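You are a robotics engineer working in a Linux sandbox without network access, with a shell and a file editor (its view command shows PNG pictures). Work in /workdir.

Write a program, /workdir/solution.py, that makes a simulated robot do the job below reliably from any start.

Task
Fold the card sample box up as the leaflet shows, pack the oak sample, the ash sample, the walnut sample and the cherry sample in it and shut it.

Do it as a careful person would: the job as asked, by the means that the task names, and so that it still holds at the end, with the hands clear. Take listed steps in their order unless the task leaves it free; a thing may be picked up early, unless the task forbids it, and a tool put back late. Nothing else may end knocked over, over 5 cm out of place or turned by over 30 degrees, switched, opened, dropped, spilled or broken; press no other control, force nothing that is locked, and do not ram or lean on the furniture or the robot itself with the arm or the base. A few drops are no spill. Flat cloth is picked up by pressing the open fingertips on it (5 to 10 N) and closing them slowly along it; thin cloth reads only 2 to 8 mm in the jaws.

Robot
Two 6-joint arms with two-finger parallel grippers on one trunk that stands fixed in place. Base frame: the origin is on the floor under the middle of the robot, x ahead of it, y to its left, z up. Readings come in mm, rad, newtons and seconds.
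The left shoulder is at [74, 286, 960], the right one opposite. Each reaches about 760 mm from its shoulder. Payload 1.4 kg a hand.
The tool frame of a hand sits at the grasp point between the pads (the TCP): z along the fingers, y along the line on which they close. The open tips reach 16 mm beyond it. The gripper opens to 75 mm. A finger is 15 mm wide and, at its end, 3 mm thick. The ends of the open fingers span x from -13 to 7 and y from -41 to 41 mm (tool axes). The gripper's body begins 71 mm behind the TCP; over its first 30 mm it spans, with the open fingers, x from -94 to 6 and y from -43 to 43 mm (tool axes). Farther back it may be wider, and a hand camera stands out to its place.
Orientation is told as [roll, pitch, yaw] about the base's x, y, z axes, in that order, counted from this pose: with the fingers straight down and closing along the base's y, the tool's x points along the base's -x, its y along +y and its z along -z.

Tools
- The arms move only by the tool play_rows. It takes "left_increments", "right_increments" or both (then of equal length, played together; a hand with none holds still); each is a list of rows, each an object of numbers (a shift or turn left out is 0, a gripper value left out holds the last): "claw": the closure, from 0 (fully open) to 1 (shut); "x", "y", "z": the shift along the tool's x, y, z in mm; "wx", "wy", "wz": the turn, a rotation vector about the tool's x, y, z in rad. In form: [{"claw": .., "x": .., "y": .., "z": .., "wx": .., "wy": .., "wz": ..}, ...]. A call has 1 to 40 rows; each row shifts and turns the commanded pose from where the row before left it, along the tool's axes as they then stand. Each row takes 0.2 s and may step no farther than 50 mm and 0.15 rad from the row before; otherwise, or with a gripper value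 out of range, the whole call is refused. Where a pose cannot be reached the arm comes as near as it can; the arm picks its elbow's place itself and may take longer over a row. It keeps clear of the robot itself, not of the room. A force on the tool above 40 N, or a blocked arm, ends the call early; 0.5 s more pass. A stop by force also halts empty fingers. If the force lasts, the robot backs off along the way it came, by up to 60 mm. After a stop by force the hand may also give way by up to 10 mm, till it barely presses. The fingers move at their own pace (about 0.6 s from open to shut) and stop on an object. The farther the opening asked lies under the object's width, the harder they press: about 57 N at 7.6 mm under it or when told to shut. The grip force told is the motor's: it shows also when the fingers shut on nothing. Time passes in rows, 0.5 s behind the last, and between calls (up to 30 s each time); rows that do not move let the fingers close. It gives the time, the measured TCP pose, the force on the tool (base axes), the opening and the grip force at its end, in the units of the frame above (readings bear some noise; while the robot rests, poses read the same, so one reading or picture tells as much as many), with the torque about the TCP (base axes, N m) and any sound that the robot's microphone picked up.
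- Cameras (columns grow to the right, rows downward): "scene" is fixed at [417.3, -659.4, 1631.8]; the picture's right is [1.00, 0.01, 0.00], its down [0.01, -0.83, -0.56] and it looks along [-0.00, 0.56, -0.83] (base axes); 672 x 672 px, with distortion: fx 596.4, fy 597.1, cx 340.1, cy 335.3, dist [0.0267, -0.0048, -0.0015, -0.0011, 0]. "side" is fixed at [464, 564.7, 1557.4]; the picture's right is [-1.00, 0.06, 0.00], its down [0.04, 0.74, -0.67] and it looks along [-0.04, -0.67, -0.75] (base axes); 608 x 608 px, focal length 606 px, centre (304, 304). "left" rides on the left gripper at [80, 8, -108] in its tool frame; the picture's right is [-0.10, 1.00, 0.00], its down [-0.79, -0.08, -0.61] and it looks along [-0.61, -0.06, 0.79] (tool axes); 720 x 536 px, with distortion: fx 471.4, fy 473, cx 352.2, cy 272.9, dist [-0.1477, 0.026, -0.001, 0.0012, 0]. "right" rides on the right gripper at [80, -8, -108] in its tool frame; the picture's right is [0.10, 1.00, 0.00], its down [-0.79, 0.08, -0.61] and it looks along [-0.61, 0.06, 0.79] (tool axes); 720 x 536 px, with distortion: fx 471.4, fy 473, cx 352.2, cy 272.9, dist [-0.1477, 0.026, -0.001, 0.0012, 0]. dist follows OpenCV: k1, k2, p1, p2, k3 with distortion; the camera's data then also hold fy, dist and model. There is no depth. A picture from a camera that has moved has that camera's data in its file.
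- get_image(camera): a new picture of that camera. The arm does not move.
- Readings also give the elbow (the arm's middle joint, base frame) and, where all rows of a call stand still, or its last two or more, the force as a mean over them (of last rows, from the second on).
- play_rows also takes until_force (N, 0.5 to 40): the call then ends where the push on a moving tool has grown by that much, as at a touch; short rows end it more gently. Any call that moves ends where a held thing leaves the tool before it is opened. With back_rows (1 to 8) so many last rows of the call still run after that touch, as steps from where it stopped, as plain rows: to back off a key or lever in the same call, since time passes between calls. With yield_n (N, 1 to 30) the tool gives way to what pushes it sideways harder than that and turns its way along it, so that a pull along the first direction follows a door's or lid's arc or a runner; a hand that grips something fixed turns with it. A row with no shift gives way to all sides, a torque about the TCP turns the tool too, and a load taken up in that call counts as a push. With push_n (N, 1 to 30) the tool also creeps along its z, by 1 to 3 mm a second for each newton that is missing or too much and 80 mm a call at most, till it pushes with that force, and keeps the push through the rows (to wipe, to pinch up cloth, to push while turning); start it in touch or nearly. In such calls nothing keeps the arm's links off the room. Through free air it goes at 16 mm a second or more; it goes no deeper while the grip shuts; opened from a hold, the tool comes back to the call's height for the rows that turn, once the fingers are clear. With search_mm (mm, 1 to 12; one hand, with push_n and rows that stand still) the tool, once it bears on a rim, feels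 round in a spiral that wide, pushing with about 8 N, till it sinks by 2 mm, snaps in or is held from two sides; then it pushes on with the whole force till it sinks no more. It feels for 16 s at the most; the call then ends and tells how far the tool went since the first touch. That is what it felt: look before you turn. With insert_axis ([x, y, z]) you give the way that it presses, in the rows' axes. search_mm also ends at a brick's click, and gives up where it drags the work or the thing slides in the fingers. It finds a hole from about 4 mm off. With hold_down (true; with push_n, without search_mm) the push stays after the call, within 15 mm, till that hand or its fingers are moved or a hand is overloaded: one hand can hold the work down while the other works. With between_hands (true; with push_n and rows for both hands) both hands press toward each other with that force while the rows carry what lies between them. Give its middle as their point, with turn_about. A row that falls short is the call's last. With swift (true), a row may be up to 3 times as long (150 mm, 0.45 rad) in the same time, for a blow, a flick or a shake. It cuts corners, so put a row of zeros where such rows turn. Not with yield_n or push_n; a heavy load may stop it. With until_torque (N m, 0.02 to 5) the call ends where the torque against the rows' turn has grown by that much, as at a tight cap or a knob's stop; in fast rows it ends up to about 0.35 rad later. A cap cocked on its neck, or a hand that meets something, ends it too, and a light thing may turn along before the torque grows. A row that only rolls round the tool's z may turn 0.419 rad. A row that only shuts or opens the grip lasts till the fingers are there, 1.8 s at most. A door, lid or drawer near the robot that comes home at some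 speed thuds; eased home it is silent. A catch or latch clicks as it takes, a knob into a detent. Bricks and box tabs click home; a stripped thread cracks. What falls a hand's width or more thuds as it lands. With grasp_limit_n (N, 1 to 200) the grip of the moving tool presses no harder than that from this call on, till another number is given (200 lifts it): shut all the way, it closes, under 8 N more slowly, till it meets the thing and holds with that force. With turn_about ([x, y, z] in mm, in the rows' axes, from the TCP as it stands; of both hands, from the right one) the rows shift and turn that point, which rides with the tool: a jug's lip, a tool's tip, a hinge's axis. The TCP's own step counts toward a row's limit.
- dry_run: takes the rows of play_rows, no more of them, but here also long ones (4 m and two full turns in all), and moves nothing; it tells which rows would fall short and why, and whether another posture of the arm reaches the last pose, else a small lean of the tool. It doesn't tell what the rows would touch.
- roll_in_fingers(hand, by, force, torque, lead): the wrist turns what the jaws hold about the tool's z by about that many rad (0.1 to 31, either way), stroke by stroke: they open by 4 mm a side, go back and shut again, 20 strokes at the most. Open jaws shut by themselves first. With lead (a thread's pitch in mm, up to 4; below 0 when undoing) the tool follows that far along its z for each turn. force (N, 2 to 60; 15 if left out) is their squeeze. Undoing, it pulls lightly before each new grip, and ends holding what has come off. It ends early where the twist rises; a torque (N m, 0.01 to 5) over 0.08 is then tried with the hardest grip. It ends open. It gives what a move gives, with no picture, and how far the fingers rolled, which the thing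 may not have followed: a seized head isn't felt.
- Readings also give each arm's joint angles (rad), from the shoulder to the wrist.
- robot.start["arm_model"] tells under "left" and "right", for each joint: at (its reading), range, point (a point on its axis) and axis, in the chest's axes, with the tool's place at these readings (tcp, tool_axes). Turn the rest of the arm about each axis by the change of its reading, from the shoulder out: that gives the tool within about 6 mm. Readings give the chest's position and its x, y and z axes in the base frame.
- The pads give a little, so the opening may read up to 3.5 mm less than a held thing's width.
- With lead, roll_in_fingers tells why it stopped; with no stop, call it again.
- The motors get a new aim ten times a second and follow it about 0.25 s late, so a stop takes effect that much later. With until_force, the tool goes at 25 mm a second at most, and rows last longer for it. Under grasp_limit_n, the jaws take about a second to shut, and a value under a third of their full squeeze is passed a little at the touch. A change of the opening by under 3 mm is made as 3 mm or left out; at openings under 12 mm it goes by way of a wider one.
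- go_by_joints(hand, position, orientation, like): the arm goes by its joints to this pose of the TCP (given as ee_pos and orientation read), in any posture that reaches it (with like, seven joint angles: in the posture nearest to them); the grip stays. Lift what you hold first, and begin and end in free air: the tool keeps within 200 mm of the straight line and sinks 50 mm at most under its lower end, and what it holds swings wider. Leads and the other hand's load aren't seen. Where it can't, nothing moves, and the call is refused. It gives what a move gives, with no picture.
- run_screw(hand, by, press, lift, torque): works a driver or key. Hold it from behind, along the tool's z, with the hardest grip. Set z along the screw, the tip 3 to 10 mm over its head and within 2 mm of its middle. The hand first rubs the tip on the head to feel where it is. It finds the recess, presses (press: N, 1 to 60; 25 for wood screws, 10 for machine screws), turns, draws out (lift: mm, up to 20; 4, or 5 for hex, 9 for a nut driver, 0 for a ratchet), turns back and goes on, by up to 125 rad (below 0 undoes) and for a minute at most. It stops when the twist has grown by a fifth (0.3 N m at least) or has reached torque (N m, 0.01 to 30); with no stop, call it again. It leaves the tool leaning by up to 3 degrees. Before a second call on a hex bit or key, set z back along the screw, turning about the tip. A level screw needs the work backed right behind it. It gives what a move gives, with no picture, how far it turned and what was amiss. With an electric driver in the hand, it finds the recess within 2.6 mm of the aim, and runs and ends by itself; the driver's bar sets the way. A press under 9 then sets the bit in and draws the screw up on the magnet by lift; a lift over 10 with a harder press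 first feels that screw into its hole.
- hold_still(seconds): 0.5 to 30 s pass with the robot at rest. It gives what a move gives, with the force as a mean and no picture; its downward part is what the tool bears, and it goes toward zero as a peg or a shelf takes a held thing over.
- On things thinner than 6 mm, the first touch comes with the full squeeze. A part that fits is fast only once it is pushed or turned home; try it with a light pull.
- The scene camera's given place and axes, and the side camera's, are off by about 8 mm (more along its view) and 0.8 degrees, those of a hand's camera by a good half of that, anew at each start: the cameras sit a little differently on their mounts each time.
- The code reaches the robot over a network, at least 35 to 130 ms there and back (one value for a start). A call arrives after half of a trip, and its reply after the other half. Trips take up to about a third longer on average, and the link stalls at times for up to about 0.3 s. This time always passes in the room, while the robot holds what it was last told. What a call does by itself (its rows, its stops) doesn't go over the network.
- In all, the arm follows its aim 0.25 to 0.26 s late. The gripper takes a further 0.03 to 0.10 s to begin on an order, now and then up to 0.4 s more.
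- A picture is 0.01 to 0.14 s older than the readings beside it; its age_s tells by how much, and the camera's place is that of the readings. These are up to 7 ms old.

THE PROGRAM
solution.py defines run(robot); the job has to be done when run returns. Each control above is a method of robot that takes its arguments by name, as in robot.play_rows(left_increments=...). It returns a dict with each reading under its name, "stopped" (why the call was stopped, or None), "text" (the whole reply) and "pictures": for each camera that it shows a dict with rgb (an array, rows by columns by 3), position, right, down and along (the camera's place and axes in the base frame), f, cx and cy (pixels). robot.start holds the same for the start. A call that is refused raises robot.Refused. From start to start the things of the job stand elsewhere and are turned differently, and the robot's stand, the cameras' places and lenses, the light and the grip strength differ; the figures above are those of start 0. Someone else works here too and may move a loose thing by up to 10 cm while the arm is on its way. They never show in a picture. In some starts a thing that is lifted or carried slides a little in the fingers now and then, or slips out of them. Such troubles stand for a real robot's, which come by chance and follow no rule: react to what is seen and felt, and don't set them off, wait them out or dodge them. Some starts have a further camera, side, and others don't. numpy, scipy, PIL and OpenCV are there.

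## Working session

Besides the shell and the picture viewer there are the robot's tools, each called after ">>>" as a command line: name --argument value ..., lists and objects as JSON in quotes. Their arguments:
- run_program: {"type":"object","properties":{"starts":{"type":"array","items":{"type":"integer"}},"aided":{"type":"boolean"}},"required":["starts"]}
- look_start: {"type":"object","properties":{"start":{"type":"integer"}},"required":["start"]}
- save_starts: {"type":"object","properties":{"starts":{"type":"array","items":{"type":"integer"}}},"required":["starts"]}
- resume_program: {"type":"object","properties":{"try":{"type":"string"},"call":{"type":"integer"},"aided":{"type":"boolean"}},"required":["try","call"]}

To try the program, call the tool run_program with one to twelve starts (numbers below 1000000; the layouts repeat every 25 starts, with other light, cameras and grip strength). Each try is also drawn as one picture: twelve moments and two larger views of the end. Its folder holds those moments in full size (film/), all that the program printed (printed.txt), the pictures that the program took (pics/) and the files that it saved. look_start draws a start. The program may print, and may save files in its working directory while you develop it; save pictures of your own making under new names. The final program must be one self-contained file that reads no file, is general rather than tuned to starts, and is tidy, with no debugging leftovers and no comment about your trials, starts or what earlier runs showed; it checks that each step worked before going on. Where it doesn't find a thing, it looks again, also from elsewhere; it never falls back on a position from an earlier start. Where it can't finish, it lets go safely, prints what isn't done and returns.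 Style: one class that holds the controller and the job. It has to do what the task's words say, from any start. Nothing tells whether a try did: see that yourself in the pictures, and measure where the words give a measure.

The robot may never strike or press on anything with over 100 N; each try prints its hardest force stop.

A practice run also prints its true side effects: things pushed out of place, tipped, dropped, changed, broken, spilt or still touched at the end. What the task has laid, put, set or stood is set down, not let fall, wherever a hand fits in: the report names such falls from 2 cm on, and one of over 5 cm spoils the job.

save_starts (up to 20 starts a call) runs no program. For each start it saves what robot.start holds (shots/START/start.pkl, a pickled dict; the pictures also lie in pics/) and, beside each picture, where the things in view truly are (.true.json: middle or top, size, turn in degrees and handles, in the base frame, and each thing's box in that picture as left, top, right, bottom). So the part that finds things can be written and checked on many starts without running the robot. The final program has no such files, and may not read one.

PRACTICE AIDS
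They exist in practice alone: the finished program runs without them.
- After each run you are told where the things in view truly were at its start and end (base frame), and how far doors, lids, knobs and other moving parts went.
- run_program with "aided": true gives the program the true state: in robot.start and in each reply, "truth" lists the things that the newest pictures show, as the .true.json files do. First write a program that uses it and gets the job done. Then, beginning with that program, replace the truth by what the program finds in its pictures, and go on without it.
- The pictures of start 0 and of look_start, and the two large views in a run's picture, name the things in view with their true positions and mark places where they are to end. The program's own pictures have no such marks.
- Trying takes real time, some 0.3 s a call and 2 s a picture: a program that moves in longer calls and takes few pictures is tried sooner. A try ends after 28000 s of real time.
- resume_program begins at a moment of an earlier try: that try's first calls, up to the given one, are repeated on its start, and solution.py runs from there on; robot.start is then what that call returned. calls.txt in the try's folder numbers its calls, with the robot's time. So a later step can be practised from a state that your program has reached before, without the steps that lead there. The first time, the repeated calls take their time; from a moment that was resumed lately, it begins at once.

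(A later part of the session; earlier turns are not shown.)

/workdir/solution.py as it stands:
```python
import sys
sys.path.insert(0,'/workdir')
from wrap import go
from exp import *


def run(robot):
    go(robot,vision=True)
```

View /workdir/runs/064_start8/film.png

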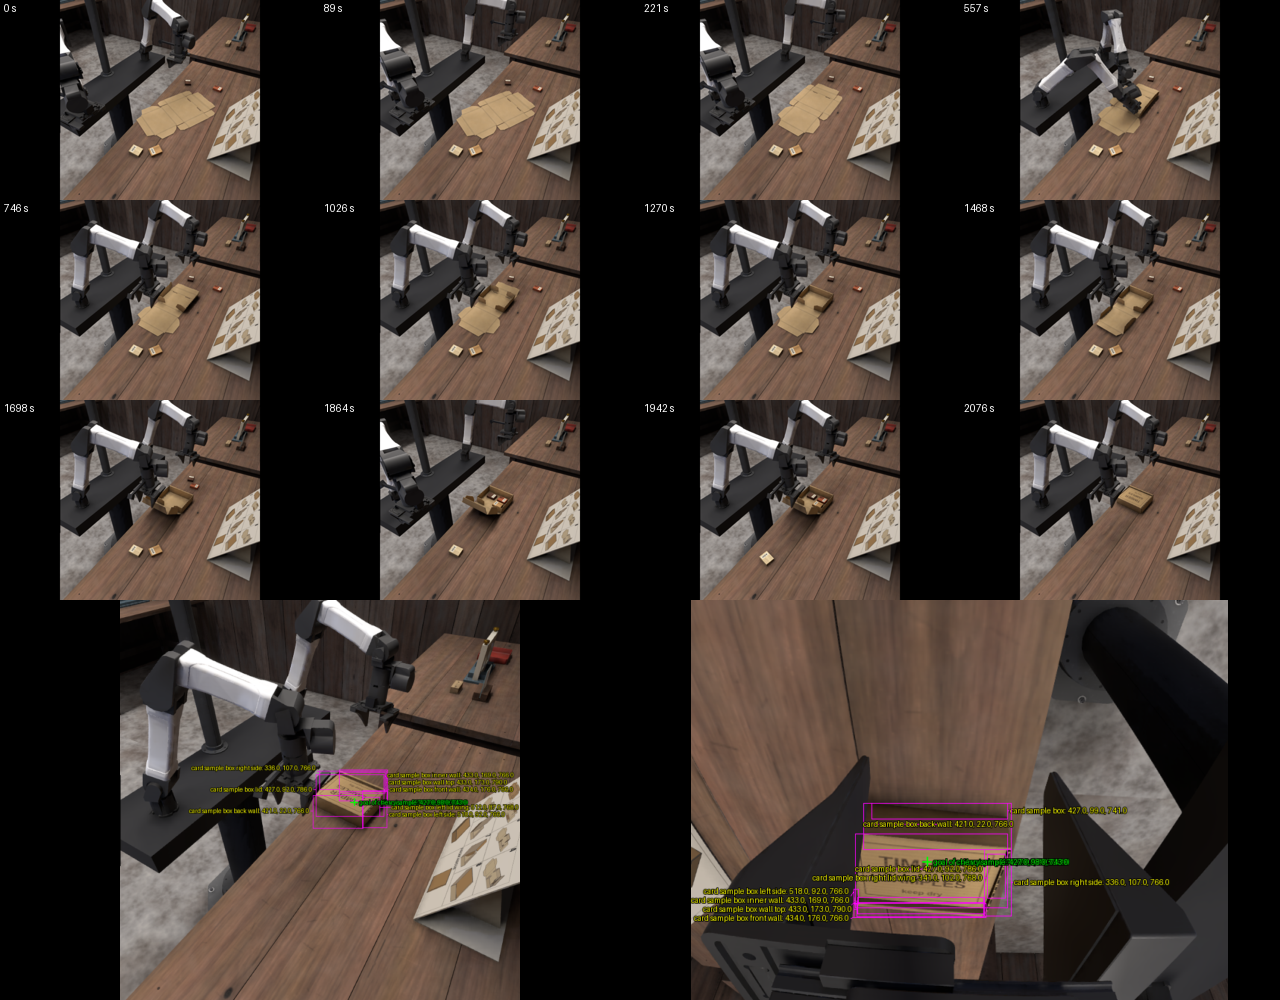

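```bash
cd /workdir && ls && wc -l src/*.py final.py && cat build.sh mk.sh && cat an.sh
```

```text
__pycache__
an.sh
build.sh
cal1.py
cal2.py
core.py
dev.py
ds.py
ed.py
exp.py
fake.py
final.py
final_064.py
fit0.py
fit1.py
fk.py
fkall.sh
geo0.py
id1.py
job.py
last.py
lib.py
mk.sh
model.py
mont.py
o1.py
o2.py
o3.py
old
opt.py
ov.py
pics
q.py
reach.py
rect0.py
rect1.py
runs
shots
solution.py
src
src_061
src_064
start0
t1.py
t2.py
t3.py
t4.py
t5.py
t6.py
t7.py
t8.py
t9.py
tk.py
tr.py
tr.sh
tv.py
v
wrap.py
   290 src/1_head.py
   233 src/2_arm.py
   199 src/3_sight.py
    61 src/3b_track.py
    41 src/4_calib.py
    43 src/5_spot.py
   130 src/6_survey.py
   129 src/7_samples.py
   379 src/8_fold.py
   110 src/9_job.py
  1615 final.py
  3230 total
cd /workdir && cat $(ls src/*.py | LC_ALL=C sort) > final.py
# sh mk.sh 'cls=Exp,cks={..}' : build final.py and write the dev solution.py
cd /workdir && sh build.sh && printf "import sys\nsys.path.insert(0,'/workdir')\nfrom wrap import go\nfrom exp import *\n\n\ndef run(robot):\n    go(robot,$1)\n" > solution.py && cd /tmp && python3 -c "import runpy; runpy.run_path('/workdir/solution.py')['run']" && echo ok
# sh an.sh RUN : anomalies and retry counts
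for d in runs/$1_start*; do echo "== ${d#runs/} $(grep -oE '^[0-9]+ [a-z_]+>' $d/log.txt | cut -d' ' -f2 | sort | uniq -c | awk '{printf "%s%s ",$2,$1}')"
grep -E "Stopped|Not fin|JUMP|SHARE|ERR|\| +[a-zA-Z]+[-+]|False|thud|Trace|Error|^edge" $d/log.txt | cut -c1-${W:-150}; done
```

```bash
cd /workdir && cat src/3b_track.py src/6_survey.py
```

```text
    def probe(self, view):
        """Rays through a view's pixels around the box, and how much each of them shows card, and lit card."""
        lens, middle = view.lens, carry(self.box_frame(), (0, 70, 40)) - view.pose[:3, 3]
        step = max(2, round(4 * lens['f'] / size(middle)))
        rows, columns = (cells.ravel() for cells in np.mgrid[:view.card.shape[0]:step, :view.card.shape[1]:step])
        matrix = np.array([[lens['f'], 0, lens['cx']], [0, lens.get('fy', lens['f']), lens['cy']], [0, 0, 1]])
        flat = cv2.undistortPoints(np.float32(np.c_[columns, rows]), matrix, np.array(lens.get('dist', np.zeros(5))))
        rays = unit(np.c_[flat[:, 0], np.ones(len(flat))]) @ view.pose[:3, :3].T
        light, card = view.colour[rows, columns, 2], view.card[rows, columns]
        card = card - 0.5 * (1 - view.brown[rows, columns]) * (light > -0.5)
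        near = (size(np.cross(rays, middle)) < 260) & (abs(card) > 0.2)
        if view.camera not in self.card_light:
            self.card_light[view.camera] = np.median(light[card > 0.5])
        lit = np.clip((light - self.card_light[view.camera] + 0.27) / 0.15, -1, 1) * (card > 0.5)
        return SimpleNamespace(view=view, eye=view.pose[:3, 3], rays=rays[near], card=card[near], lit=lit[near])

    def scan(self, probes, ranges, inertia=0):
        """Try all these angles of these hinges; keep those that put card, light, shade and edges where they are seen."""
        names, panels = riding_on(ranges), self.posed(self.place, self.angles)
        others = {name: pose for name, pose in panels.items() if name not in names}
        grounds = [self.first_hits(others, probe.eye, probe.rays) for probe in probes]

        def likeness(guess):
            panels = self.posed(self.place, {**self.angles, **guess})
            score = -inertia * sum(abs(angle - self.angles[name]) for name, angle in guess.items())
            for probe, ground in zip(probes, grounds):
                hits = self.first_hits({name: panels[name] for name in names}, probe.eye, probe.rays)
                depth, facing = np.where(hits[0] < ground[0], hits, ground)
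                score += (probe.card + 0.3 * probe.lit * np.clip((facing - 0.55) / 0.3, -1, 1))[depth < np.inf].sum()
                rim = self.contours(probe.view, panels, names)
                offset, strength = self.find_edges(probe.view, rim, 4)
                shown = probe.view.brown[tuple(np.int32(rim.pixels[:, ::-1] - 3 * rim.normals[:, ::-1]).T)]
                score += 1.5 * (strength * np.exp(-(offset / 4) ** 2) - 0.35 * shown).sum()
            return score

        guesses = [dict(zip(ranges, angles)) for angles in product(*ranges.values())]
        if 'front wall' in ranges and 'inner wall' in ranges:
            guesses = [{**guess, 'wall top': guess['inner wall'] ** 2 / 90} for guess in guesses]
        self.angles.update(max(guesses, key=likeness))

    def track(self, views, hinges):
        """Fit the model to new views, after work on these hinges; tell the share of its outline that they bear out."""
        def camera_spread(view):
            return [1.5] * 3 + [0.003] * 3 if view.camera in HANDS else [0.5] * 3 + [0.001] * 3

        swung = [name for name in riding_on(hinges) if name not in self.locked]
        loose = [name for name in HINGES if name not in self.locked and (name in swung or abs(self.angles[name]) > 2)]
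        self.fit(views, (24, 16, 10, 6, 4, 3), (15, 15, 4), camera_spread, (), set(PANELS) - set(swung))
        probes, chief = [self.probe(view) for view in views], [name for name in hinges if name != 'wall top']
        sides = [name for name in loose if 'side' in name]
        for name in sides:
            self.scan(probes, {name: self.angles[name] + np.arange(-24, 25, 3)}, 0.5)
        if chief:
            self.scan(probes, {name: range(0, 96, 5) if chief[1:] else range(0, 126, 3) for name in chief})
        for name in swung + sides + chief:
            step = 1 if name in ('back wall', 'lid') else 3
            angles = np.minimum(self.angles[name] + step * np.arange(-12, 13), 93 if name in ROLL else 130)
            self.scan(probes, {name: angles}, 0.2 if name in hinges else 0.5)
        return self.fit(views, (8, 5, 3, 2), (3, 3, 1), camera_spread, loose)[0]


    # ------------------------------------------------------------------ getting about

    def way(self, point, along=-UP, side=-U, gap=None, force=ZERO, pad=None, free=(), place=None):
        """A way point from box coordinates.  With `pad`, the point is the end of the pad on that side."""
        box, at = self.box_frame(place), TIP
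        axes = box[:3, :3]
        pose = tool_pose(carry(box, point), axes @ along, axes @ side, ZERO)
        if pad is not None:
            at = TIP + (np.clip(-100 * pose[2, 0], -5, 6.5), np.sign(pose[:3, 1] @ axes @ pad) * gap / 2, 0)
        return Way(pose @ frame(origin=-at), gap, axes @ force, at, [axes @ direction for direction in free])

    def stance(self, u, v, z, lean_u, lean_v, side, **more):
        return self.way((u, v, z), (lean_u, lean_v, -1), heading(side), **more)

    def shifted(self, way, along_v, height):
        return raised(way._replace(pose=frame(origin=along_v * heading(self.place[2])) @ way.pose), height)

    def corners(self, place=None):
        panels = self.posed(self.place if place is None else place, self.angles)
        return np.concatenate([carry(pose, SLABS[name].corners) for name, pose in panels.items()])

    def retire(self, hand):
        """Take a hand to its own end of the box, from where its camera sees the whole of it."""
        goal = self.stance(*WATCH[hand == self.rear], gap=75, place=self.home)
        if abs(self.arms[hand].way.pose - goal.pose).max() > 0.01:
            self.travel(hand, goal._replace(gap=None))
            self.move({hand: goal})

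    @staticmethod
    def lookout(hand, x, y, side):
        sign = 1 if hand == 'left' else -1
        return Way(tool_pose(np.array([x, sign * y, TABLE + 250]), -UP, heading(sign * side)), 75)

    def look_out(self, lookout):
        """Take both hands to a lookout, and a picture with each of the fixed cameras."""
        for hand in HANDS:
            self.travel(hand, self.lookout(hand, *lookout))
        return [self.photo(camera) for camera in self.fixed_cameras]

    def look(self, hinges=()):
        """Fit the model to new pictures from both ends, seeking the box more widely if need be; give the views."""
        place, angles = self.place, dict(self.angles)
        for attempt in range(3):
            if attempt == 2:
                self.find_blank()
            for hand in HANDS:
                self.retire(hand)
            views = [self.photo(camera) for camera in (*HANDS, 'scene')]
            if attempt == 1:
                self.place, _ = self.locate(views, place[:2], (120, 120), place[2] + np.arange(-48, 49, 4))
            if self.track(views, hinges) > 0.62 - 0.06 * attempt:
                return views
            self.angles = dict(angles)
        raise RuntimeError('the box does not look as it should')

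    # ------------------------------------------------------------------ the survey

    def find_blank(self):
        for lookout in LOOKOUTS:
            found = [self.locate([view], np.array([450, 0]), (200, 360), range(0, 360, 6)) + (view,)
                     for view in self.look_out(lookout)]
            self.place, score, view = max(found, key=lambda match: match[1])
            if score > 0.6:
                self.fit([view], (8, 5, 3, 2), (10, 10, 5), lambda _: [1e-3] * 3 + [1e-6] * 3)
                return
        raise RuntimeError('the blank is nowhere to be seen')

    def sight_blank(self, count, lift):
        """Calibrate all cameras and both arms on the flat blank, and start again if it is moved meanwhile."""
        for _ in range(3):
            self.find_blank()
            before, sightings = self.place, []
            for hand, stances in zip((self.front, self.rear), SIGHTS):
                for stance in stances[:count]:
                    self.travel(hand, raised(self.stance(*stance, gap=75, place=self.home), lift))
                    view = self.photo(hand)
                    doubt = self.register(view)
                    if doubt is not None:
                        sightings.append(SimpleNamespace(view=view, doubt=doubt, round=len(self.sightings), place=before,
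                                                         seen=invert(self.box_frame()) @ view.pose))
                self.travel(hand, self.lookout(hand, *LOOKOUTS[0]))
            self.find_blank()
            if size(self.place[:2] - before[:2]) < 8 and abs(wrap(self.place[2] - before[2])) < 2:
                self.sightings += sightings
                if all(sum(seen.view.camera == hand for seen in self.sightings) >= 4 for hand in HANDS):
                    self.calibrate()
                    for view in self.look_out(LOOKOUTS[0]):
                        if self.register(view) is not None:
                            self.fixed_cameras[view.camera] = invert(view.told) @ view.pose
                    return
            count += 3
        raise RuntimeError('the hand cameras do not see the blank well enough')

    def find_table_edge(self):
        """The x of the table's near edge, from the pictures that were taken over the table."""
        grid, votes = self.grid((260, 0), (110, 450), 2), 0
        for view in (sighting.view for sighting in self.sightings if sighting.view.pose[0, 3] > 300):
            table, floor = (self.top_down(view, image, grid) for image in (view.card < -0.3, view.colour[..., 1] < -0.3))
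            votes = votes + (table[3:] * floor[:-3]).sum(1)
        return grid[np.argmax(gaussian_filter1d(votes, 1)), 0, 0] + 3

    def survey(self):
        """Find the blank and choose its working place: its near edges lie well on or well off the table."""
        for hand in HANDS:
            self.resync(hand)
        self.find_blank()
        self.mirror = 1 if sin(self.place[2]) > 0 else -1
        self.rear, self.front = HANDS[::self.mirror]
        self.home = np.array([390.0, -115 * self.mirror, 93 * self.mirror])
        self.sight_blank(6, 70)
        edge = self.table_edge = self.find_table_edge()
        self.home[0] = max(390, edge + 159) if edge < 264 else np.clip(400, edge + 116, edge + 122)
        self.find_samples(WOODS)

    def find_samples(self, woods):
        """Search the whole table for these samples, from one lookout after the other."""
        tiles = [(x, y) for x in (370, 620) for y in range(-560, 600, 224)]
        for wood in woods:
            self.samples.pop(wood, None)
        for lookout in LOOKOUTS:
            views = self.look_out(lookout) + [self.photo(hand) for hand in HANDS]
            for wood in (wood for wood in woods if wood not in self.samples):
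                score, place = max((self.spot(view, wood, tile) for view in views for tile in tiles),
                                   key=lambda match: match[0])
                if score > 0.77:
                    self.samples[wood] = place
            if all(wood in self.samples for wood in woods):
                return
        raise RuntimeError('a sample is nowhere to be seen')
```

```bash
cd /workdir && sh build.sh && cp final.py solution.py && cat src/9_job.py && cat wrap.py | head -120
```

```text
    # ------------------------------------------------------------------ the job

    def step(self, doing, done, act, check, tries=4):
        """Act and check, until the pictures show that it is done."""
        for attempt in range(tries):
            if done():
                return
            try:
                self.doing = doing
                act(attempt)
            except self.troubles as trouble:
                print(f'Stopped while {self.doing}: {trouble}')
                self.back_off()
            self.doing = doing
            check()
        if not done():
            raise RuntimeError(f'{tries} tries did not do it')

    def bend(self, doing, hinges, goal, act, tries=4, flap=None):
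        """A step of folding, with the box at its working place: these hinges must stay bent this far in all."""
        def fold(attempt):
            self.bring_home(flap=flap)
            act(attempt)

        self.step(doing, lambda: sum(self.angles[name] for name in hinges) >= goal, fold, lambda: self.look(hinges), tries)

    def crease(self, name, goal=8):
        hand = self.front if FLAPS[name].hinge[1] < 0 else self.rear
        self.bend(f'creasing the {name}', [name], goal, lambda _: self.pinch(hand, name), 6, name)

    def fold_tray(self):
        self.crease('near side')
        self.crease('far side')
        for sign, side in SIDES.items():
            self.bend(f'folding the {side} side up', [side + ' side'], 78,
                      lambda attempt: self.fold_side(sign, 159 + 3 * attempt))
        for end, goal in (('back', 78), ('front', 80)):
            for sign, side in SIDES.items():
                self.bend(f'folding the {side} {end} ear in', [f'{side} {end} ear'], goal,
                          lambda attempt: self.fold_ear(sign, end, 161 + 4 * attempt))
        self.crease('inner wall', 20)
        self.right_sides()
        self.bend('raising the front wall', ROLL, 95, self.raise_front)
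        self.step('rolling the inner wall in', lambda: self.locked, self.close_front, self.check_front, tries=5)

    def close_front(self, _):
        self.bring_home()
        self.right_sides()
        self.lock_front()

    def check_front(self):
        """The front is locked if both tabs have clicked and the wall stays up with the inner wall rolled in."""
        self.look(ROLL)
        if self.clicks > 1 and self.angles['front wall'] > 80 and self.rolled() > 200:
            self.locked = LOCKED
            self.angles.update(LOCKED)

    def stand_back_wall(self, attempt):
        if self.angles['back wall'] < 5:
            self.bring_home()
        creased = self.angles['back wall'] > max(10, self.angles['lid'])
        (self.raise_back if creased else self.break_back)(attempt)

    def right_sides(self):
        for sign, side in SIDES.items():
            self.bend(f'setting the {side} side upright', [side + ' side'], 79,
                      lambda attempt: self.right_side(sign, 96 + 3 * attempt))

    def fold_lid(self):
        for name in ('near wing', 'far wing', 'flap'):
            self.crease(name, 9)
        for sign, side in SIDES.items():
            self.bend(f'folding the {side} wing', [side + ' wing'], 89,
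                      lambda attempt: self.fold_wing(sign, 167 + 2 * attempt))
        self.bend('folding the flap', ['flap'], 48, lambda attempt: self.fold_flap(110 + 8 * attempt))
        self.step('raising the back wall', lambda: self.angles['back wall'] > 24, self.stand_back_wall,
                  lambda: self.look(BACK), tries=7)

    def work(self):
        self.survey()
        for wood in WOODS:
            self.make_room(wood)
        self.bring_home((10, 15, 4))
        self.sight_blank(9, 0)
        self.fold_tray()
        self.fold_lid()
        hands = {wood: self.hand_for(wood) for wood in WOODS}
        for hand in (self.front, self.rear):
            for wood, u in zip((wood for wood in WOODS if hands[wood] == hand), (38, -38)):
                self.pack(hand, wood, u)
        self.step('shutting the box', lambda: self.angles['back wall'] + self.angles['lid'] > 176, self.shut,
                  lambda: self.look(BACK))

    def finish(self):
        """Do the job; where it cannot be done, let go and say so."""
        try:
            self.work()
        except self.troubles as trouble:
            print(f'Not finished: gave up while {self.doing} ({trouble}); this and the later steps are not done.')
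            try:
                self.back_off()
            except self.troubles as further:
                print(f'The hands could not be lifted clear: {further}')
        else:
            print('The box is folded, packed and shut.')


def run(robot):
    BoxPacker(robot).finish()
"""dev wrapper round final.BoxPacker: truth logging/override, trace, checkpoints"""
import os,re,pickle,shutil,time,traceback,copy
os.environ['OMP_NUM_THREADS']=os.environ['OPENBLAS_NUM_THREADS']='1'
import numpy as np,cv2
cv2.setNumThreads(1)
import final
from final import *
np.set_printoptions(precision=1,suppress=True,linewidth=200)
SHORT={n:''.join(w[0] for w in n.split()) for n in HINGES}; SHORT.update({'far side':'fs','flap':'flap','lid':'lid','far wing':'Fw','near wing':'Nw'})
I=lambda v:str(np.round(v).astype(int).tolist()).replace(' ','')
def tname(n,mirror):
    far,near=('right','left')[::mirror]
    return {'flap':'lid flap'}.get(n,n.replace('wing','lid wing').replace('far',far).replace('near',near))
class Proxy:
    def __init__(s,robot): s.r=robot; s.start=robot.start; s.Refused=robot.Refused; s.T={}; s.seen=set(); s.calls=0; s.dev=None; s.note(robot.start)
    def note(s,r):
        for l in r.get('text','').split('\n'):
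            if re.search('sound|click|hear|thud|micro',l): print('   SOUND',s.calls,l[:150],[k for k in r if 'hear' in k])
        if r.get('stopped') or any('reach' in k for k in r): print('   STOP',s.calls,r.get('stopped'),[(k,r[k]) for k in r if 'reach' in k],r.get('text','')[:200].replace('\n','/'))
        if 'truth' not in r: return
        s.seen=set()
        for t in r['truth']:
            n=t['name'].replace('card sample box','').strip(); o=s.T.get(n); s.T[n]=t; s.seen.add(n)
            if o and (n=='' or 'sample' in n) and s.dev and size(np.subtract(o['centre'],t['centre']))>20 and s.dev.act not in('slide','transfer'): print('   JUMP',n or 'box',I(o['centre']),I(t['centre']),'call',s.calls,s.dev.act)
    def __getattr__(s,name):
        def call(**kw):
            r=getattr(s.r,name)(**kw); s.calls+=1; s.note(r)
            if s.dev and 'left_ee_pos' in r: s.dev.reading=r; s.dev.trace()
            if name=='get_image': r['pictures'][kw['camera']]['call']=s.calls
            return r
        return call
class Dev(BoxPacker):
    vision=False; fake=False; stop=None; act=''
    def __init__(s,robot,ck=None):
        p=Proxy(robot); s.G=np.eye(4); s.count=0; s.skip=0; s.depth=0; s.looks=0; s.t0=time.time()
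        if ck:
            o=pickle.load(open(ck,'rb')); p.T,p.calls=o.pop('T'),o.pop('calls'); p.start=dict(robot.start,pictures=o.pop('cams')); s.__dict__.update(o); s.skip=s.count; s.count=0; s.t0=time.time()
            s.robot=p; s.troubles=(RuntimeError,robot.Refused); print('resumed at call',p.calls)
            if 'left_ee_pos' in robot.start and not s.fake: assert np.allclose(robot.start['left_ee_pos'],s.reading['left_ee_pos'],atol=3),'wrong checkpoint'
        else: super().__init__(p)
        p.dev=s
        if not s.fake: shutil.copy('/workdir/final.py','final_used.py')
    def true_place(s):
        T=s.robot.T; b=T['']; a=np.radians(b['yaw']); c=complex(*b['centre'][:2]); seen=s.robot.seen
        pv={'left side':(-91.6,0),'right side':(91.6,0),'front wall':(0,-76.6),'back wall':(0,76.6)}; flat=lambda n:n in seen and abs(T[n]['now'])<3
        if flat('back wall'): pv['lid']=(0,124.5)
        if flat('back wall') and flat('lid'): pv['lid flap']=(0,267.6)
        if flat('front wall'): pv['wall top']=(0,-124.5)
        A=np.array([complex(*p) for n,p in pv.items() if n in seen]+[0]); Z=np.array([complex(*T[n]['pivot'][:2]) for n in pv if n in seen]+[c])
        if len(A)>=4: a=np.angle(((Z-Z.mean())*np.conj(A-A.mean())).sum()); c=Z.mean()-A.mean()*np.exp(1j*a)
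        return s.mine(np.array([c.real,c.imag,np.degrees(a)+90]))
    def mine(s,p): return np.r_[carry(s.G,[p[0],p[1],0])[:2],wrap(p[2]+np.degrees(np.arctan2(s.G[1,0],s.G[0,0])))]
    def true_angles(s): return {n:float(s.robot.T.get(tname(n,s.mirror),{}).get('now',0)) for n in HINGES}
    def true_sample(s,w): t=s.robot.T[w+' sample']; return s.mine([*t['centre'][:2],t['yaw']-90])
    def ang(s,A,seen=False): return ' '.join('%s=%.0f'%(SHORT[n],a) for n,a in A.items() if abs(a)>1.5 and (not seen or tname(n,s.mirror) in s.robot.seen))
    def trace(s):
        if s.fake or '' not in s.robot.T or not all(hasattr(a,'way') for a in s.arms.values()): return
        B=s.box_frame(); o=[]
        for h in(s.front,s.rear):
            a=s.arms[h]; w=a.way; T=s.true_pose(h); q=s.read_joints(h); J=s.jacobian(h,q,w.at)[1][:3]/1000
            F=np.linalg.lstsq(J.T/(STIFFNESS*FRICTION)[:,None],(a.sent_joints-q)/FRICTION,rcond=None)[0]; R=B[:3,:3].T
            o.append('p%s e%s F%s w%s g%.0f/%.0f'%(I(carry(invert(B),carry(w.pose,w.at))),I(R@(carry(T,w.at)-carry(w.pose,w.at))),I(R@F),I(R@(w.force+a.extra)),s.read_gap(h),s.reading[h+'_grasp_force']))
        p=s.true_place()
        with open('trace.txt','a') as f: print(s.robot.calls,s.act,'|',' | '.join(o),'| box',I(np.r_[carry(invert(B),[*p[:2],0])[:2],wrap(p[2]-s.place[2])]),s.robot.T[''].get('tilt') or '',s.ang(s.true_angles(),True),file=f)
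    def survey(s):
        if s.skip: return
        super().survey()
        if '' in s.robot.T: print('edge %d home %s'%(s.table_edge,I(s.home)),'samples err',[I(np.r_[(p-s.true_sample(w))[:2],wrap((p-s.true_sample(w))[2])]) for w,p in s.samples.items() if w+' sample' in s.robot.T])
        s.count=0; s.save('survey')
    def sight_blank(s,*a):
        if a[0]==6: return super().sight_blank(*a)
        s.count+=1
        if s.count<=s.skip: return
        s.act='sight'; super().sight_blank(*a); s.save('sighted')
    def calibrate(s):
        super().calibrate(); o=''
        if '' in s.robot.T: s.G=np.eye(4); p=s.true_place(); s.G=s.box_frame()@invert(s.box_frame(p)); o='place err %s'%(s.place-p)
        for h in HANDS:
            E=np.array([difference(x.view.pose,s.camera_pose(x.view)) for x in s.sightings if x.view.camera==h]); o+=' | %s n%d res %s cam %s'%(h[0],len(E),np.median(abs(E[:,:3]),0),s.arms[h].error[12:15])
        print('calib',o)
        pickle.dump([(s.light(x.view),x.doubt,x.seen,x.round,x.place) for x in s.sightings],open('sightings.pkl','wb'))
    @staticmethod
    def light(v): return SimpleNamespace(**{k:x for k,x in vars(v).items() if k not in('colour','card','brown','lens')},lens={k:x for k,x in v.lens.items() if k!='rgb'})
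    def track(s,views,hinges):
        if '' not in s.robot.T:
            s.looks+=1; pr=(s.place.copy(),dict(s.angles)); r=super().track(views,hinges); A=s.angles
            pickle.dump(dict(views=[s.light(v) for v in views],colour=s.table_colour,prior=pr,true=(s.place,dict(A)),hinges=hinges,mirror=s.mirror,doing=s.doing,act=s.act,home=s.home,packed=set(s.packed)),open('look_%02d.pkl'%s.looks,'wb'))
            print('%d %s> %s %s | %.2f'%(s.robot.calls,s.act,I(np.r_[(s.place-s.home)[:2],wrap(s.place[2]-s.home[2])]),' '.join('%s=%.0f'%(SHORT[n],a) for n,a in A.items() if abs(a-pr[1][n])>3),r)); return r
        place,A=s.true_place(),s.true_angles(); s.looks+=1
        pickle.dump(dict(views=[s.light(v) for v in views],colour=s.table_colour,prior=(s.place.copy(),dict(s.angles)),true=(place,A),hinges=hinges,mirror=s.mirror,doing=s.doing,act=s.act,home=s.home,packed=set(s.packed)),open('look_%02d.pkl'%s.looks,'wb'))
        ch={n:a for n,a in A.items() if abs(a-s.told.get(n,0))>2.5} if hasattr(s,'told') else A; s.told=A
        o='%d %s> %s %s'%(s.robot.calls,s.act,I(np.r_[(place-s.home)[:2],wrap(place[2]-s.home[2])]),' '.join('%s=%.0f'%(SHORT[n],a) for n,a in ch.items() if abs(a)>1.5 or hasattr(s,'first')))
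        s.first=1
        if s.vision:
            r=super().track(views,hinges); e=np.r_[(s.place-place)[:2],wrap(s.place[2]-place[2])]
            o+=' |%s%s %s'%(' SHARE %.2f'%r if r<.72 else '',' ERR %s'%e if size(e[:2])>2.5 or abs(e[2])>.9 else '',' '.join('%s%+.0f'%(SHORT[n],s.angles[n]-a) for n,a in A.items() if abs(s.angles[n]-a)>5))
        else: s.place,s.angles,r=place,A,1
        print(o); return r
    def still_there(s,h,w,*a):
        sp=s.spot; got=[]; s.spot=lambda *b:(got.append(sp(*b)),got[-1])[1]; e=s.samples[w].copy()
        try: r=super().still_there(h,w,*a)
        finally: del s.spot
        if not s.fake and got[0][1] is not None and w+' sample' in s.robot.T: d=got[0][1]-s.true_sample(w); print('  S',s.robot.calls,w,'%.2f'%got[0][0],'err',I(np.r_[d[:2],wrap(d[2])]),'moved',I((got[0][1]-e)[:2]),r)
        return r
    def step(s,doing,*a,**k):
        if s.depth: return super().step(doing,*a,**k)
        s.count+=1
        if s.count<=s.skip: return
        if s.stop and s.stop in doing: raise KeyboardInterrupt
        s.depth=1; n=s.robot.calls
        try: super().step(doing,*a,**k)
        finally: s.depth=0
        if s.robot.calls>n: s.save(doing)
    def save(s,doing):
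        if s.fake: return
        o={k:v for k,v in s.__dict__.items() if k not in('robot','troubles')}; o['reading']={k:v for k,v in s.reading.items() if k!='pictures'}
        o['sightings']=[SimpleNamespace(**dict(vars(x),view=s.light(x.view))) for x in s.sightings]
        if doing=='survey': o['count']=1e-9
        pickle.dump(dict(o,T=s.robot.T,calls=s.robot.calls,cams=dict.fromkeys(s.robot.start['pictures'])),open('ck_%04d.pkl'%s.robot.calls,'wb'))
        with open('steps.txt','a') as f: print(s.robot.calls,doing,'%.0fs'%(time.time()-s.t0),file=f)
```

>>> run_program --starts '[27,30,31]'

```text
start 27: the program ran to its end; ended at 1162 s after 684 calls; force stops 0; side effects: none; picture: runs/065_start27/film.png
truly, at the start (base frame, mm): card sample box middle [457.0, -10.0, 741.0], turned 10.0 degrees; oak sample middle [637.0, -257.0, 748.0], turned 111.0 degrees; card sample box inside top [457.0, -9.0, 743.0], turned 10.0 degrees; ash sample middle [428.0, -258.0, 748.0], turned 161.0 degrees; walnut sample middle [479.0, 378.0, 748.0], turned 49.0 degrees; cherry sample middle [379.0, 437.0, 748.0], turned 38.0 degrees; card sample box left lid wing middle [319.0, 168.0, 741.0], turned to 0.0 degrees (shut 90.0, open 0.0); card sample box lid middle [423.0, 183.0, 741.0], turned to 0.0 degrees (shut 90.0, open 0.0); card sample box lid flap middle [407.0, 273.0, 741.0], turned to 0.0 degrees (shut 90.0, open 0.0); card sample box left back ear middle [326.0, 68.0, 741.0], turned to 0.0 degrees (shut 90.0, open 0.0); card sample box back wall middle [440.0, 89.0, 741.0], turned to -0.0 degrees (shut 90.0, open 0.0); card sample box right lid wing middle [526.0, 204.0, 741.0], turned to 0.0 degrees (shut 90.0, open 0.0); card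 sample box right back ear middle [553.0, 109.0, 741.0], turned to 0.0 degrees (shut 90.0, open 0.0); card sample box left side middle [343.0, -30.0, 741.0], turned to 0.0 degrees (shut 90.0, open 0.0); card sample box right side middle [571.0, 10.0, 741.0], turned to 0.0 degrees (shut 90.0, open 0.0); card sample box left front ear middle [362.0, -131.0, 741.0], turned to -0.0 degrees (shut 90.0, open 0.0)
truly, at the end (base frame, mm): card sample box middle [431.0, -111.0, 742.0], turned 4.0 degrees; oak sample middle [637.0, -257.0, 748.0], turned 111.0 degrees; card sample box inside top [431.0, -109.0, 743.0], turned 4.0 degrees; ash sample middle [419.0, -385.0, 748.0], turned 166.0 degrees; walnut sample middle [479.0, 378.0, 748.0], turned 49.0 degrees; cherry sample middle [379.0, 437.0, 748.0], turned 38.0 degrees; card sample box inner wall middle [441.0, -263.0, 752.0], turned to 25.6 degrees (shut 90.0, open 0.0); card sample box lid flap middle [412.0, 176.0, 741.0], turned to 0.0 degrees (shut 90.0, open 0.0); card sample box left front ear middle [364.0, -188.0, 774.0], turned to 90.3 degrees (shut 90.0, open 0.0); card sample box wall top middle [439.0, -238.0, 742.0], turned to -0.3 degrees (shut 90.0, open 0.0); card sample box front wall middle [437.0, -211.0, 742.0], turned to 0.1 degrees (shut 90.0, open 0.0); card sample box lid middle [418.0, 85.0, 742.0], turned to -0.0 degrees (shut 90.0, open 0.0); card sample box right front ear middle [540.0, -189.0, 775.0], turned to 65.9 degrees (shut 90.0, open 0.0); card sample box left lid wing middle [313.0, 81.0, 742.0], turned to 0.0 degrees (shut 90.0, open 0.0); card sample box right lid wing middle [523.0, 95.0, 742.0], turned to 0.0 degrees (shut 90.0, open 0.0); card sample box left side middle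 [332.0, -117.0, 764.0], turned to 71.5 degrees (shut 90.0, open 0.0)
truly, parts that move: card sample box left lid wing turns from 90 (shut) to 0 (open) degrees: 0 at the start, 0 to 0 on the way, 0 at the end; card sample box lid turns from 90 (shut) to 0 (open) degrees: 0 at the start, 0 to 0 on the way, -0 at the end; card sample box lid flap turns from 90 (shut) to 0 (open) degrees: 0 at the start, 0 to 0 on the way, 0 at the end; card sample box left back ear turns from 90 (shut) to 0 (open) degrees: 0 at the start, -32.6 to 158.8 on the way, 87.9 at the end; card sample box back wall turns from 90 (shut) to 0 (open) degrees: -0 at the start, -0 to -0 on the way, -0 at the end; card sample box right lid wing turns from 90 (shut) to 0 (open) degrees: 0 at the start, 0 to 0 on the way, 0 at the end; card sample box right back ear turns from 90 (shut) to 0 (open) degrees: 0 at the start, -16 to 155.6 on the way, 75.7 at the end; card sample box left side turns from 90 (shut) to 0 (open) degrees: 0 at the start, 0 to 148.3 on the way, 71.5 at the end
Not finished: gave up while setting the far side upright (4 tries did not do it); this and the later steps are not done.

start 30: the program ran to its end; ended at 1378 s after 807 calls; force stops 0; side effects: none; picture: runs/065_start30/film.png
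truly, at the start (base frame, mm): card sample box middle [461.0, -126.0, 741.0], turned -27.0 degrees; oak sample middle [586.0, -474.0, 748.0], turned 112.0 degrees; card sample box inside top [462.0, -125.0, 743.0], turned -27.0 degrees; ash sample middle [533.0, -375.0, 748.0], turned 38.0 degrees; walnut sample middle [405.0, 203.0, 748.0], turned 171.0 degrees; cherry sample middle [630.0, 284.0, 748.0], turned -57.0 degrees; card sample box left back ear middle [403.0, 15.0, 741.0], turned to 0.0 degrees (shut 90.0, open 0.0); card sample box left side middle [358.0, -74.0, 741.0], turned to 0.0 degrees (shut 90.0, open 0.0); card sample box left lid wing middle [457.0, 99.0, 741.0], turned to 0.0 degrees (shut 90.0, open 0.0); card sample box left front ear middle [312.0, -166.0, 741.0], turned to -0.0 degrees (shut 90.0, open 0.0); card sample box wall top middle [404.0, -241.0, 741.0], turned to -0.0 degrees (shut 90.0, open 0.0); card sample box inner wall middle [392.0, -265.0, 741.0], turned to 0.0 degrees (shut 90.0, open 0.0); card sample box front wall middle [416.0, -216.0, 741.0], turned to -0.0 degrees (shut 90.0, open 0.0); card sample box back wall middle [507.0, -36.0, 741.0], turned to -0.0 degrees (shut 90.0, open 0.0); card sample box lid middle [550.0, 49.0, 741.0], turned to 0.0 degrees (shut 90.0, open 0.0); card sample box right front ear middle [518.0, -270.0, 741.0], turned to -0.0 degrees (shut 90.0, open 0.0)
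truly, at the end (base frame, mm): card sample box middle [434.0, -115.0, 742.0], turned 3.0 degrees; oak sample middle [586.0, -474.0, 748.0], turned 112.0 degrees; card sample box inside top [433.0, -114.0, 743.0], turned 3.0 degrees; ash sample middle [533.0, -375.0, 748.0], turned 38.0 degrees; walnut sample middle [421.0, 390.0, 748.0], turned -167.0 degrees; cherry sample middle [630.0, 284.0, 748.0], turned -57.0 degrees; card sample box wall top middle [437.0, -189.0, 790.0], turned to 88.5 degrees (shut 90.0, open 0.0); card sample box lid flap middle [420.0, 172.0, 742.0], turned to 0.1 degrees (shut 90.0, open 0.0); card sample box front wall middle [437.0, -192.0, 766.0], turned to 89.4 degrees (shut 90.0, open 0.0); card sample box inner wall middle [437.0, -185.0, 766.0], turned to 90.7 degrees (shut 90.0, open 0.0); card sample box left front ear middle [375.0, -192.0, 766.0], turned to 89.6 degrees (shut 90.0, open 0.0); card sample box right front ear middle [500.0, -186.0, 766.0], turned to 89.6 degrees (shut 90.0, open 0.0); card sample box lid middle [424.0, 81.0, 741.0], turned to 0.0 degrees (shut 90.0, open 0.0); card sample box left lid wing middle [320.0, 79.0, 747.0], turned to 16.7 degrees (shut 90.0, open 0.0); card sample box right lid wing middle [529.0, 89.0, 742.0], turned to 0.1 degrees (shut 90.0, open 0.0); card sample box left side middle [342.0, -120.0, 766.0], turned to 89.2 degrees (shut 90.0, open 0.0)
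truly, parts that move: card sample box left back ear turns from 90 (shut) to 0 (open) degrees: 0 at the start, -42.8 to 161.4 on the way, 86.8 at the end; card sample box left side turns from 90 (shut) to 0 (open) degrees: 0 at the start, 0 to 151 on the way, 89.2 at the end; card sample box left lid wing turns from 90 (shut) to 0 (open) degrees: 0 at the start, 0 to 42.7 on the way, 16.7 at the end; card sample box left front ear turns from 90 (shut) to 0 (open) degrees: -0 at the start, -42.9 to 165.5 on the way, 89.6 at the end; card sample box wall top turns from 90 (shut) to 0 (open) degrees: -0 at the start, -0.6 to 89.1 on the way, 88.5 at the end; card sample box inner wall turns from 90 (shut) to 0 (open) degrees: 0 at the start, 0 to 128 on the way, 90.7 at the end; card sample box front wall turns from 90 (shut) to 0 (open) degrees: -0 at the start, -0.1 to 90.6 on the way, 89.4 at the end; card sample box back wall turns from 90 (shut) to 0 (open) degrees: -0 at the start, -0.1 to 2.6 on the way, -0 at the end
Not finished: gave up while creasing the far wing (6 tries did not do it); this and the later steps are not done.

start 31: the program ran to its end; ended at 1578 s after 967 calls; force stops 0; side effects: none; picture: runs/065_start31/film.png
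truly, at the start (base frame, mm): card sample box middle [391.0, -31.0, 741.0], turned -6.0 degrees; oak sample middle [589.0, -332.0, 748.0], turned 140.0 degrees; card sample box inside top [391.0, -29.0, 743.0], turned -6.0 degrees; ash sample middle [398.0, -295.0, 748.0], turned 46.0 degrees; walnut sample middle [460.0, 360.0, 748.0], turned 170.0 degrees; cherry sample middle [354.0, 374.0, 748.0], turned -96.0 degrees; card sample box left front ear middle [265.0, -120.0, 741.0], turned to -0.0 degrees (shut 90.0, open 0.0); card sample box left lid wing middle [307.0, 179.0, 741.0], turned to 0.0 degrees (shut 90.0, open 0.0); card sample box left back ear middle [287.0, 81.0, 741.0], turned to 0.0 degrees (shut 90.0, open 0.0); card sample box left side middle [276.0, -18.0, 741.0], turned to 0.0 degrees (shut 90.0, open 0.0); card sample box lid middle [412.0, 165.0, 741.0], turned to 0.0 degrees (shut 90.0, open 0.0); card sample box front wall middle [380.0, -131.0, 741.0], turned to -0.0 degrees (shut 90.0, open 0.0); card sample box wall top middle [377.0, -158.0, 741.0], turned to -0.0 degrees (shut 90.0, open 0.0); card sample box back wall middle [401.0, 70.0, 741.0], turned to -0.0 degrees (shut 90.0, open 0.0); card sample box inner wall middle [375.0, -185.0, 741.0], turned to 0.0 degrees (shut 90.0, open 0.0); card sample box lid flap middle [421.0, 255.0, 741.0], turned to 0.0 degrees (shut 90.0, open 0.0)
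truly, at the end (base frame, mm): card sample box middle [380.0, -103.0, 742.0], turned 1.0 degrees; oak sample middle [589.0, -332.0, 748.0], turned 140.0 degrees; card sample box inside top [380.0, -101.0, 743.0], turned 1.0 degrees; ash sample middle [420.0, -389.0, 748.0], turned 76.0 degrees; walnut sample middle [460.0, 360.0, 748.0], turned 170.0 degrees; cherry sample middle [354.0, 374.0, 748.0], turned -96.0 degrees; card sample box wall top middle [381.0, -176.0, 790.0], turned to 89.8 degrees (shut 90.0, open 0.0); card sample box lid flap middle [374.0, 184.0, 742.0], turned to 0.0 degrees (shut 90.0, open 0.0); card sample box front wall middle [381.0, -180.0, 766.0], turned to 89.4 degrees (shut 90.0, open 0.0); card sample box inner wall middle [381.0, -172.0, 766.0], turned to 89.4 degrees (shut 90.0, open 0.0); card sample box lid middle [376.0, 93.0, 741.0], turned to -0.0 degrees (shut 90.0, open 0.0); card sample box right front ear middle [444.0, -175.0, 766.0], turned to 89.6 degrees (shut 90.0, open 0.0); card sample box left front ear middle [319.0, -178.0, 766.0], turned to 89.6 degrees (shut 90.0, open 0.0); card sample box left lid wing middle [270.0, 94.0, 742.0], turned to 0.0 degrees (shut 90.0, open 0.0); card sample box right lid wing middle [481.0, 99.0, 742.0], turned to 0.0 degrees (shut 90.0, open 0.0); card sample box back wall middle [378.0, -2.0, 742.0], turned to -0.0 degrees (shut 90.0, open 0.0)
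truly, parts that move: card sample box left front ear turns from 90 (shut) to 0 (open) degrees: -0 at the start, -32.3 to 162.1 on the way, 89.6 at the end; card sample box left lid wing turns from 90 (shut) to 0 (open) degrees: 0 at the start, 0 to 0 on the way, 0 at the end; card sample box left back ear turns from 90 (shut) to 0 (open) degrees: 0 at the start, -32.2 to 160.2 on the way, 87.9 at the end; card sample box left side turns from 90 (shut) to 0 (open) degrees: 0 at the start, 0 to 148.1 on the way, 89.4 at the end; card sample box lid turns from 90 (shut) to 0 (open) degrees: 0 at the start, 0 to 0 on the way, -0 at the end; card sample box front wall turns from 90 (shut) to 0 (open) degrees: -0 at the start, -0.1 to 90.6 on the way, 89.4 at the end; card sample box wall top turns from 90 (shut) to 0 (open) degrees: -0 at the start, -0.5 to 91.6 on the way, 89.8 at the end; card sample box back wall turns from 90 (shut) to 0 (open) degrees: -0 at the start, -0 to 1 on the way, -0 at the end
Not finished: gave up while rolling the inner wall in (5 tries did not do it); this and the later steps are not done.
```

```bash
cd /workdir && ls runs/065_start27 | head -20 && ls runs/065_start27/pics | wc -l && ls runs/065_start27/pics | tail -8 && tail -5 runs/065_start27/calls.txt | cut -c1-300 && cat runs/065_start*/printed.txt && sed -n 120,200p wrap.py
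```

```text
calls.txt
film
film.png
pics
printed.txt
solution.py
230
690_scene.json
690_scene.png
724_left.json
724_left.png
725_right.json
725_right.png
726_scene.json
726_scene.png
680 1158.0 s get_image
681 1158.1 s get_image
682 1158.2 s get_image
683 1161.5 s go_by_joints
684 1162.3 s go_by_joints
Not finished: gave up while setting the far side upright (4 tries did not do it); this and the later steps are not done.
Not finished: gave up while creasing the far wing (6 tries did not do it); this and the later steps are not done.
Not finished: gave up while rolling the inner wall in (5 tries did not do it); this and the later steps are not done.
        with open('steps.txt','a') as f: print(s.robot.calls,doing,'%.0fs'%(time.time()-s.t0),file=f)
    def back_off(s):
        print('   back_off at call',s.robot.calls,s.act); super().back_off()
def _tag(name):
    def f(s,*a,**k):
        s.act=name; return getattr(super(Dev,s),name)(*a,**k)
    setattr(Dev,name,f)
for n in 'slide pinch fold_side fold_ear right_side raise_front lock_front fold_wing fold_flap break_back raise_back shut transfer hover'.split(): _tag(n)
def go(robot,cks=None,cls=None,**kw):
    st=int(re.search(r'start(\d+)',os.getcwd()).group(1)) if 'start' in os.getcwd() else -1; ck=(cks or {}).get(st)
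    for k,v in kw.items(): setattr(Dev,k,v)
    import sys; out=sys.stdout; sys.stdout=open('log.txt','w',buffering=1)
    Dev.st=st; s=(cls or Dev)(robot,ck and '/workdir/runs/%03d_start%d/ck_%04d.pkl'%(ck[0],st,ck[1]))
    try: s.finish()
    except KeyboardInterrupt: print('stop')
    except Exception: print(traceback.format_exc()[-1200:])
    print('calls',s.robot.calls,'real %.0f s cpu %.0f s'%(time.time()-s.t0,time.process_time())); sys.stdout=out; print(s.doing)
```

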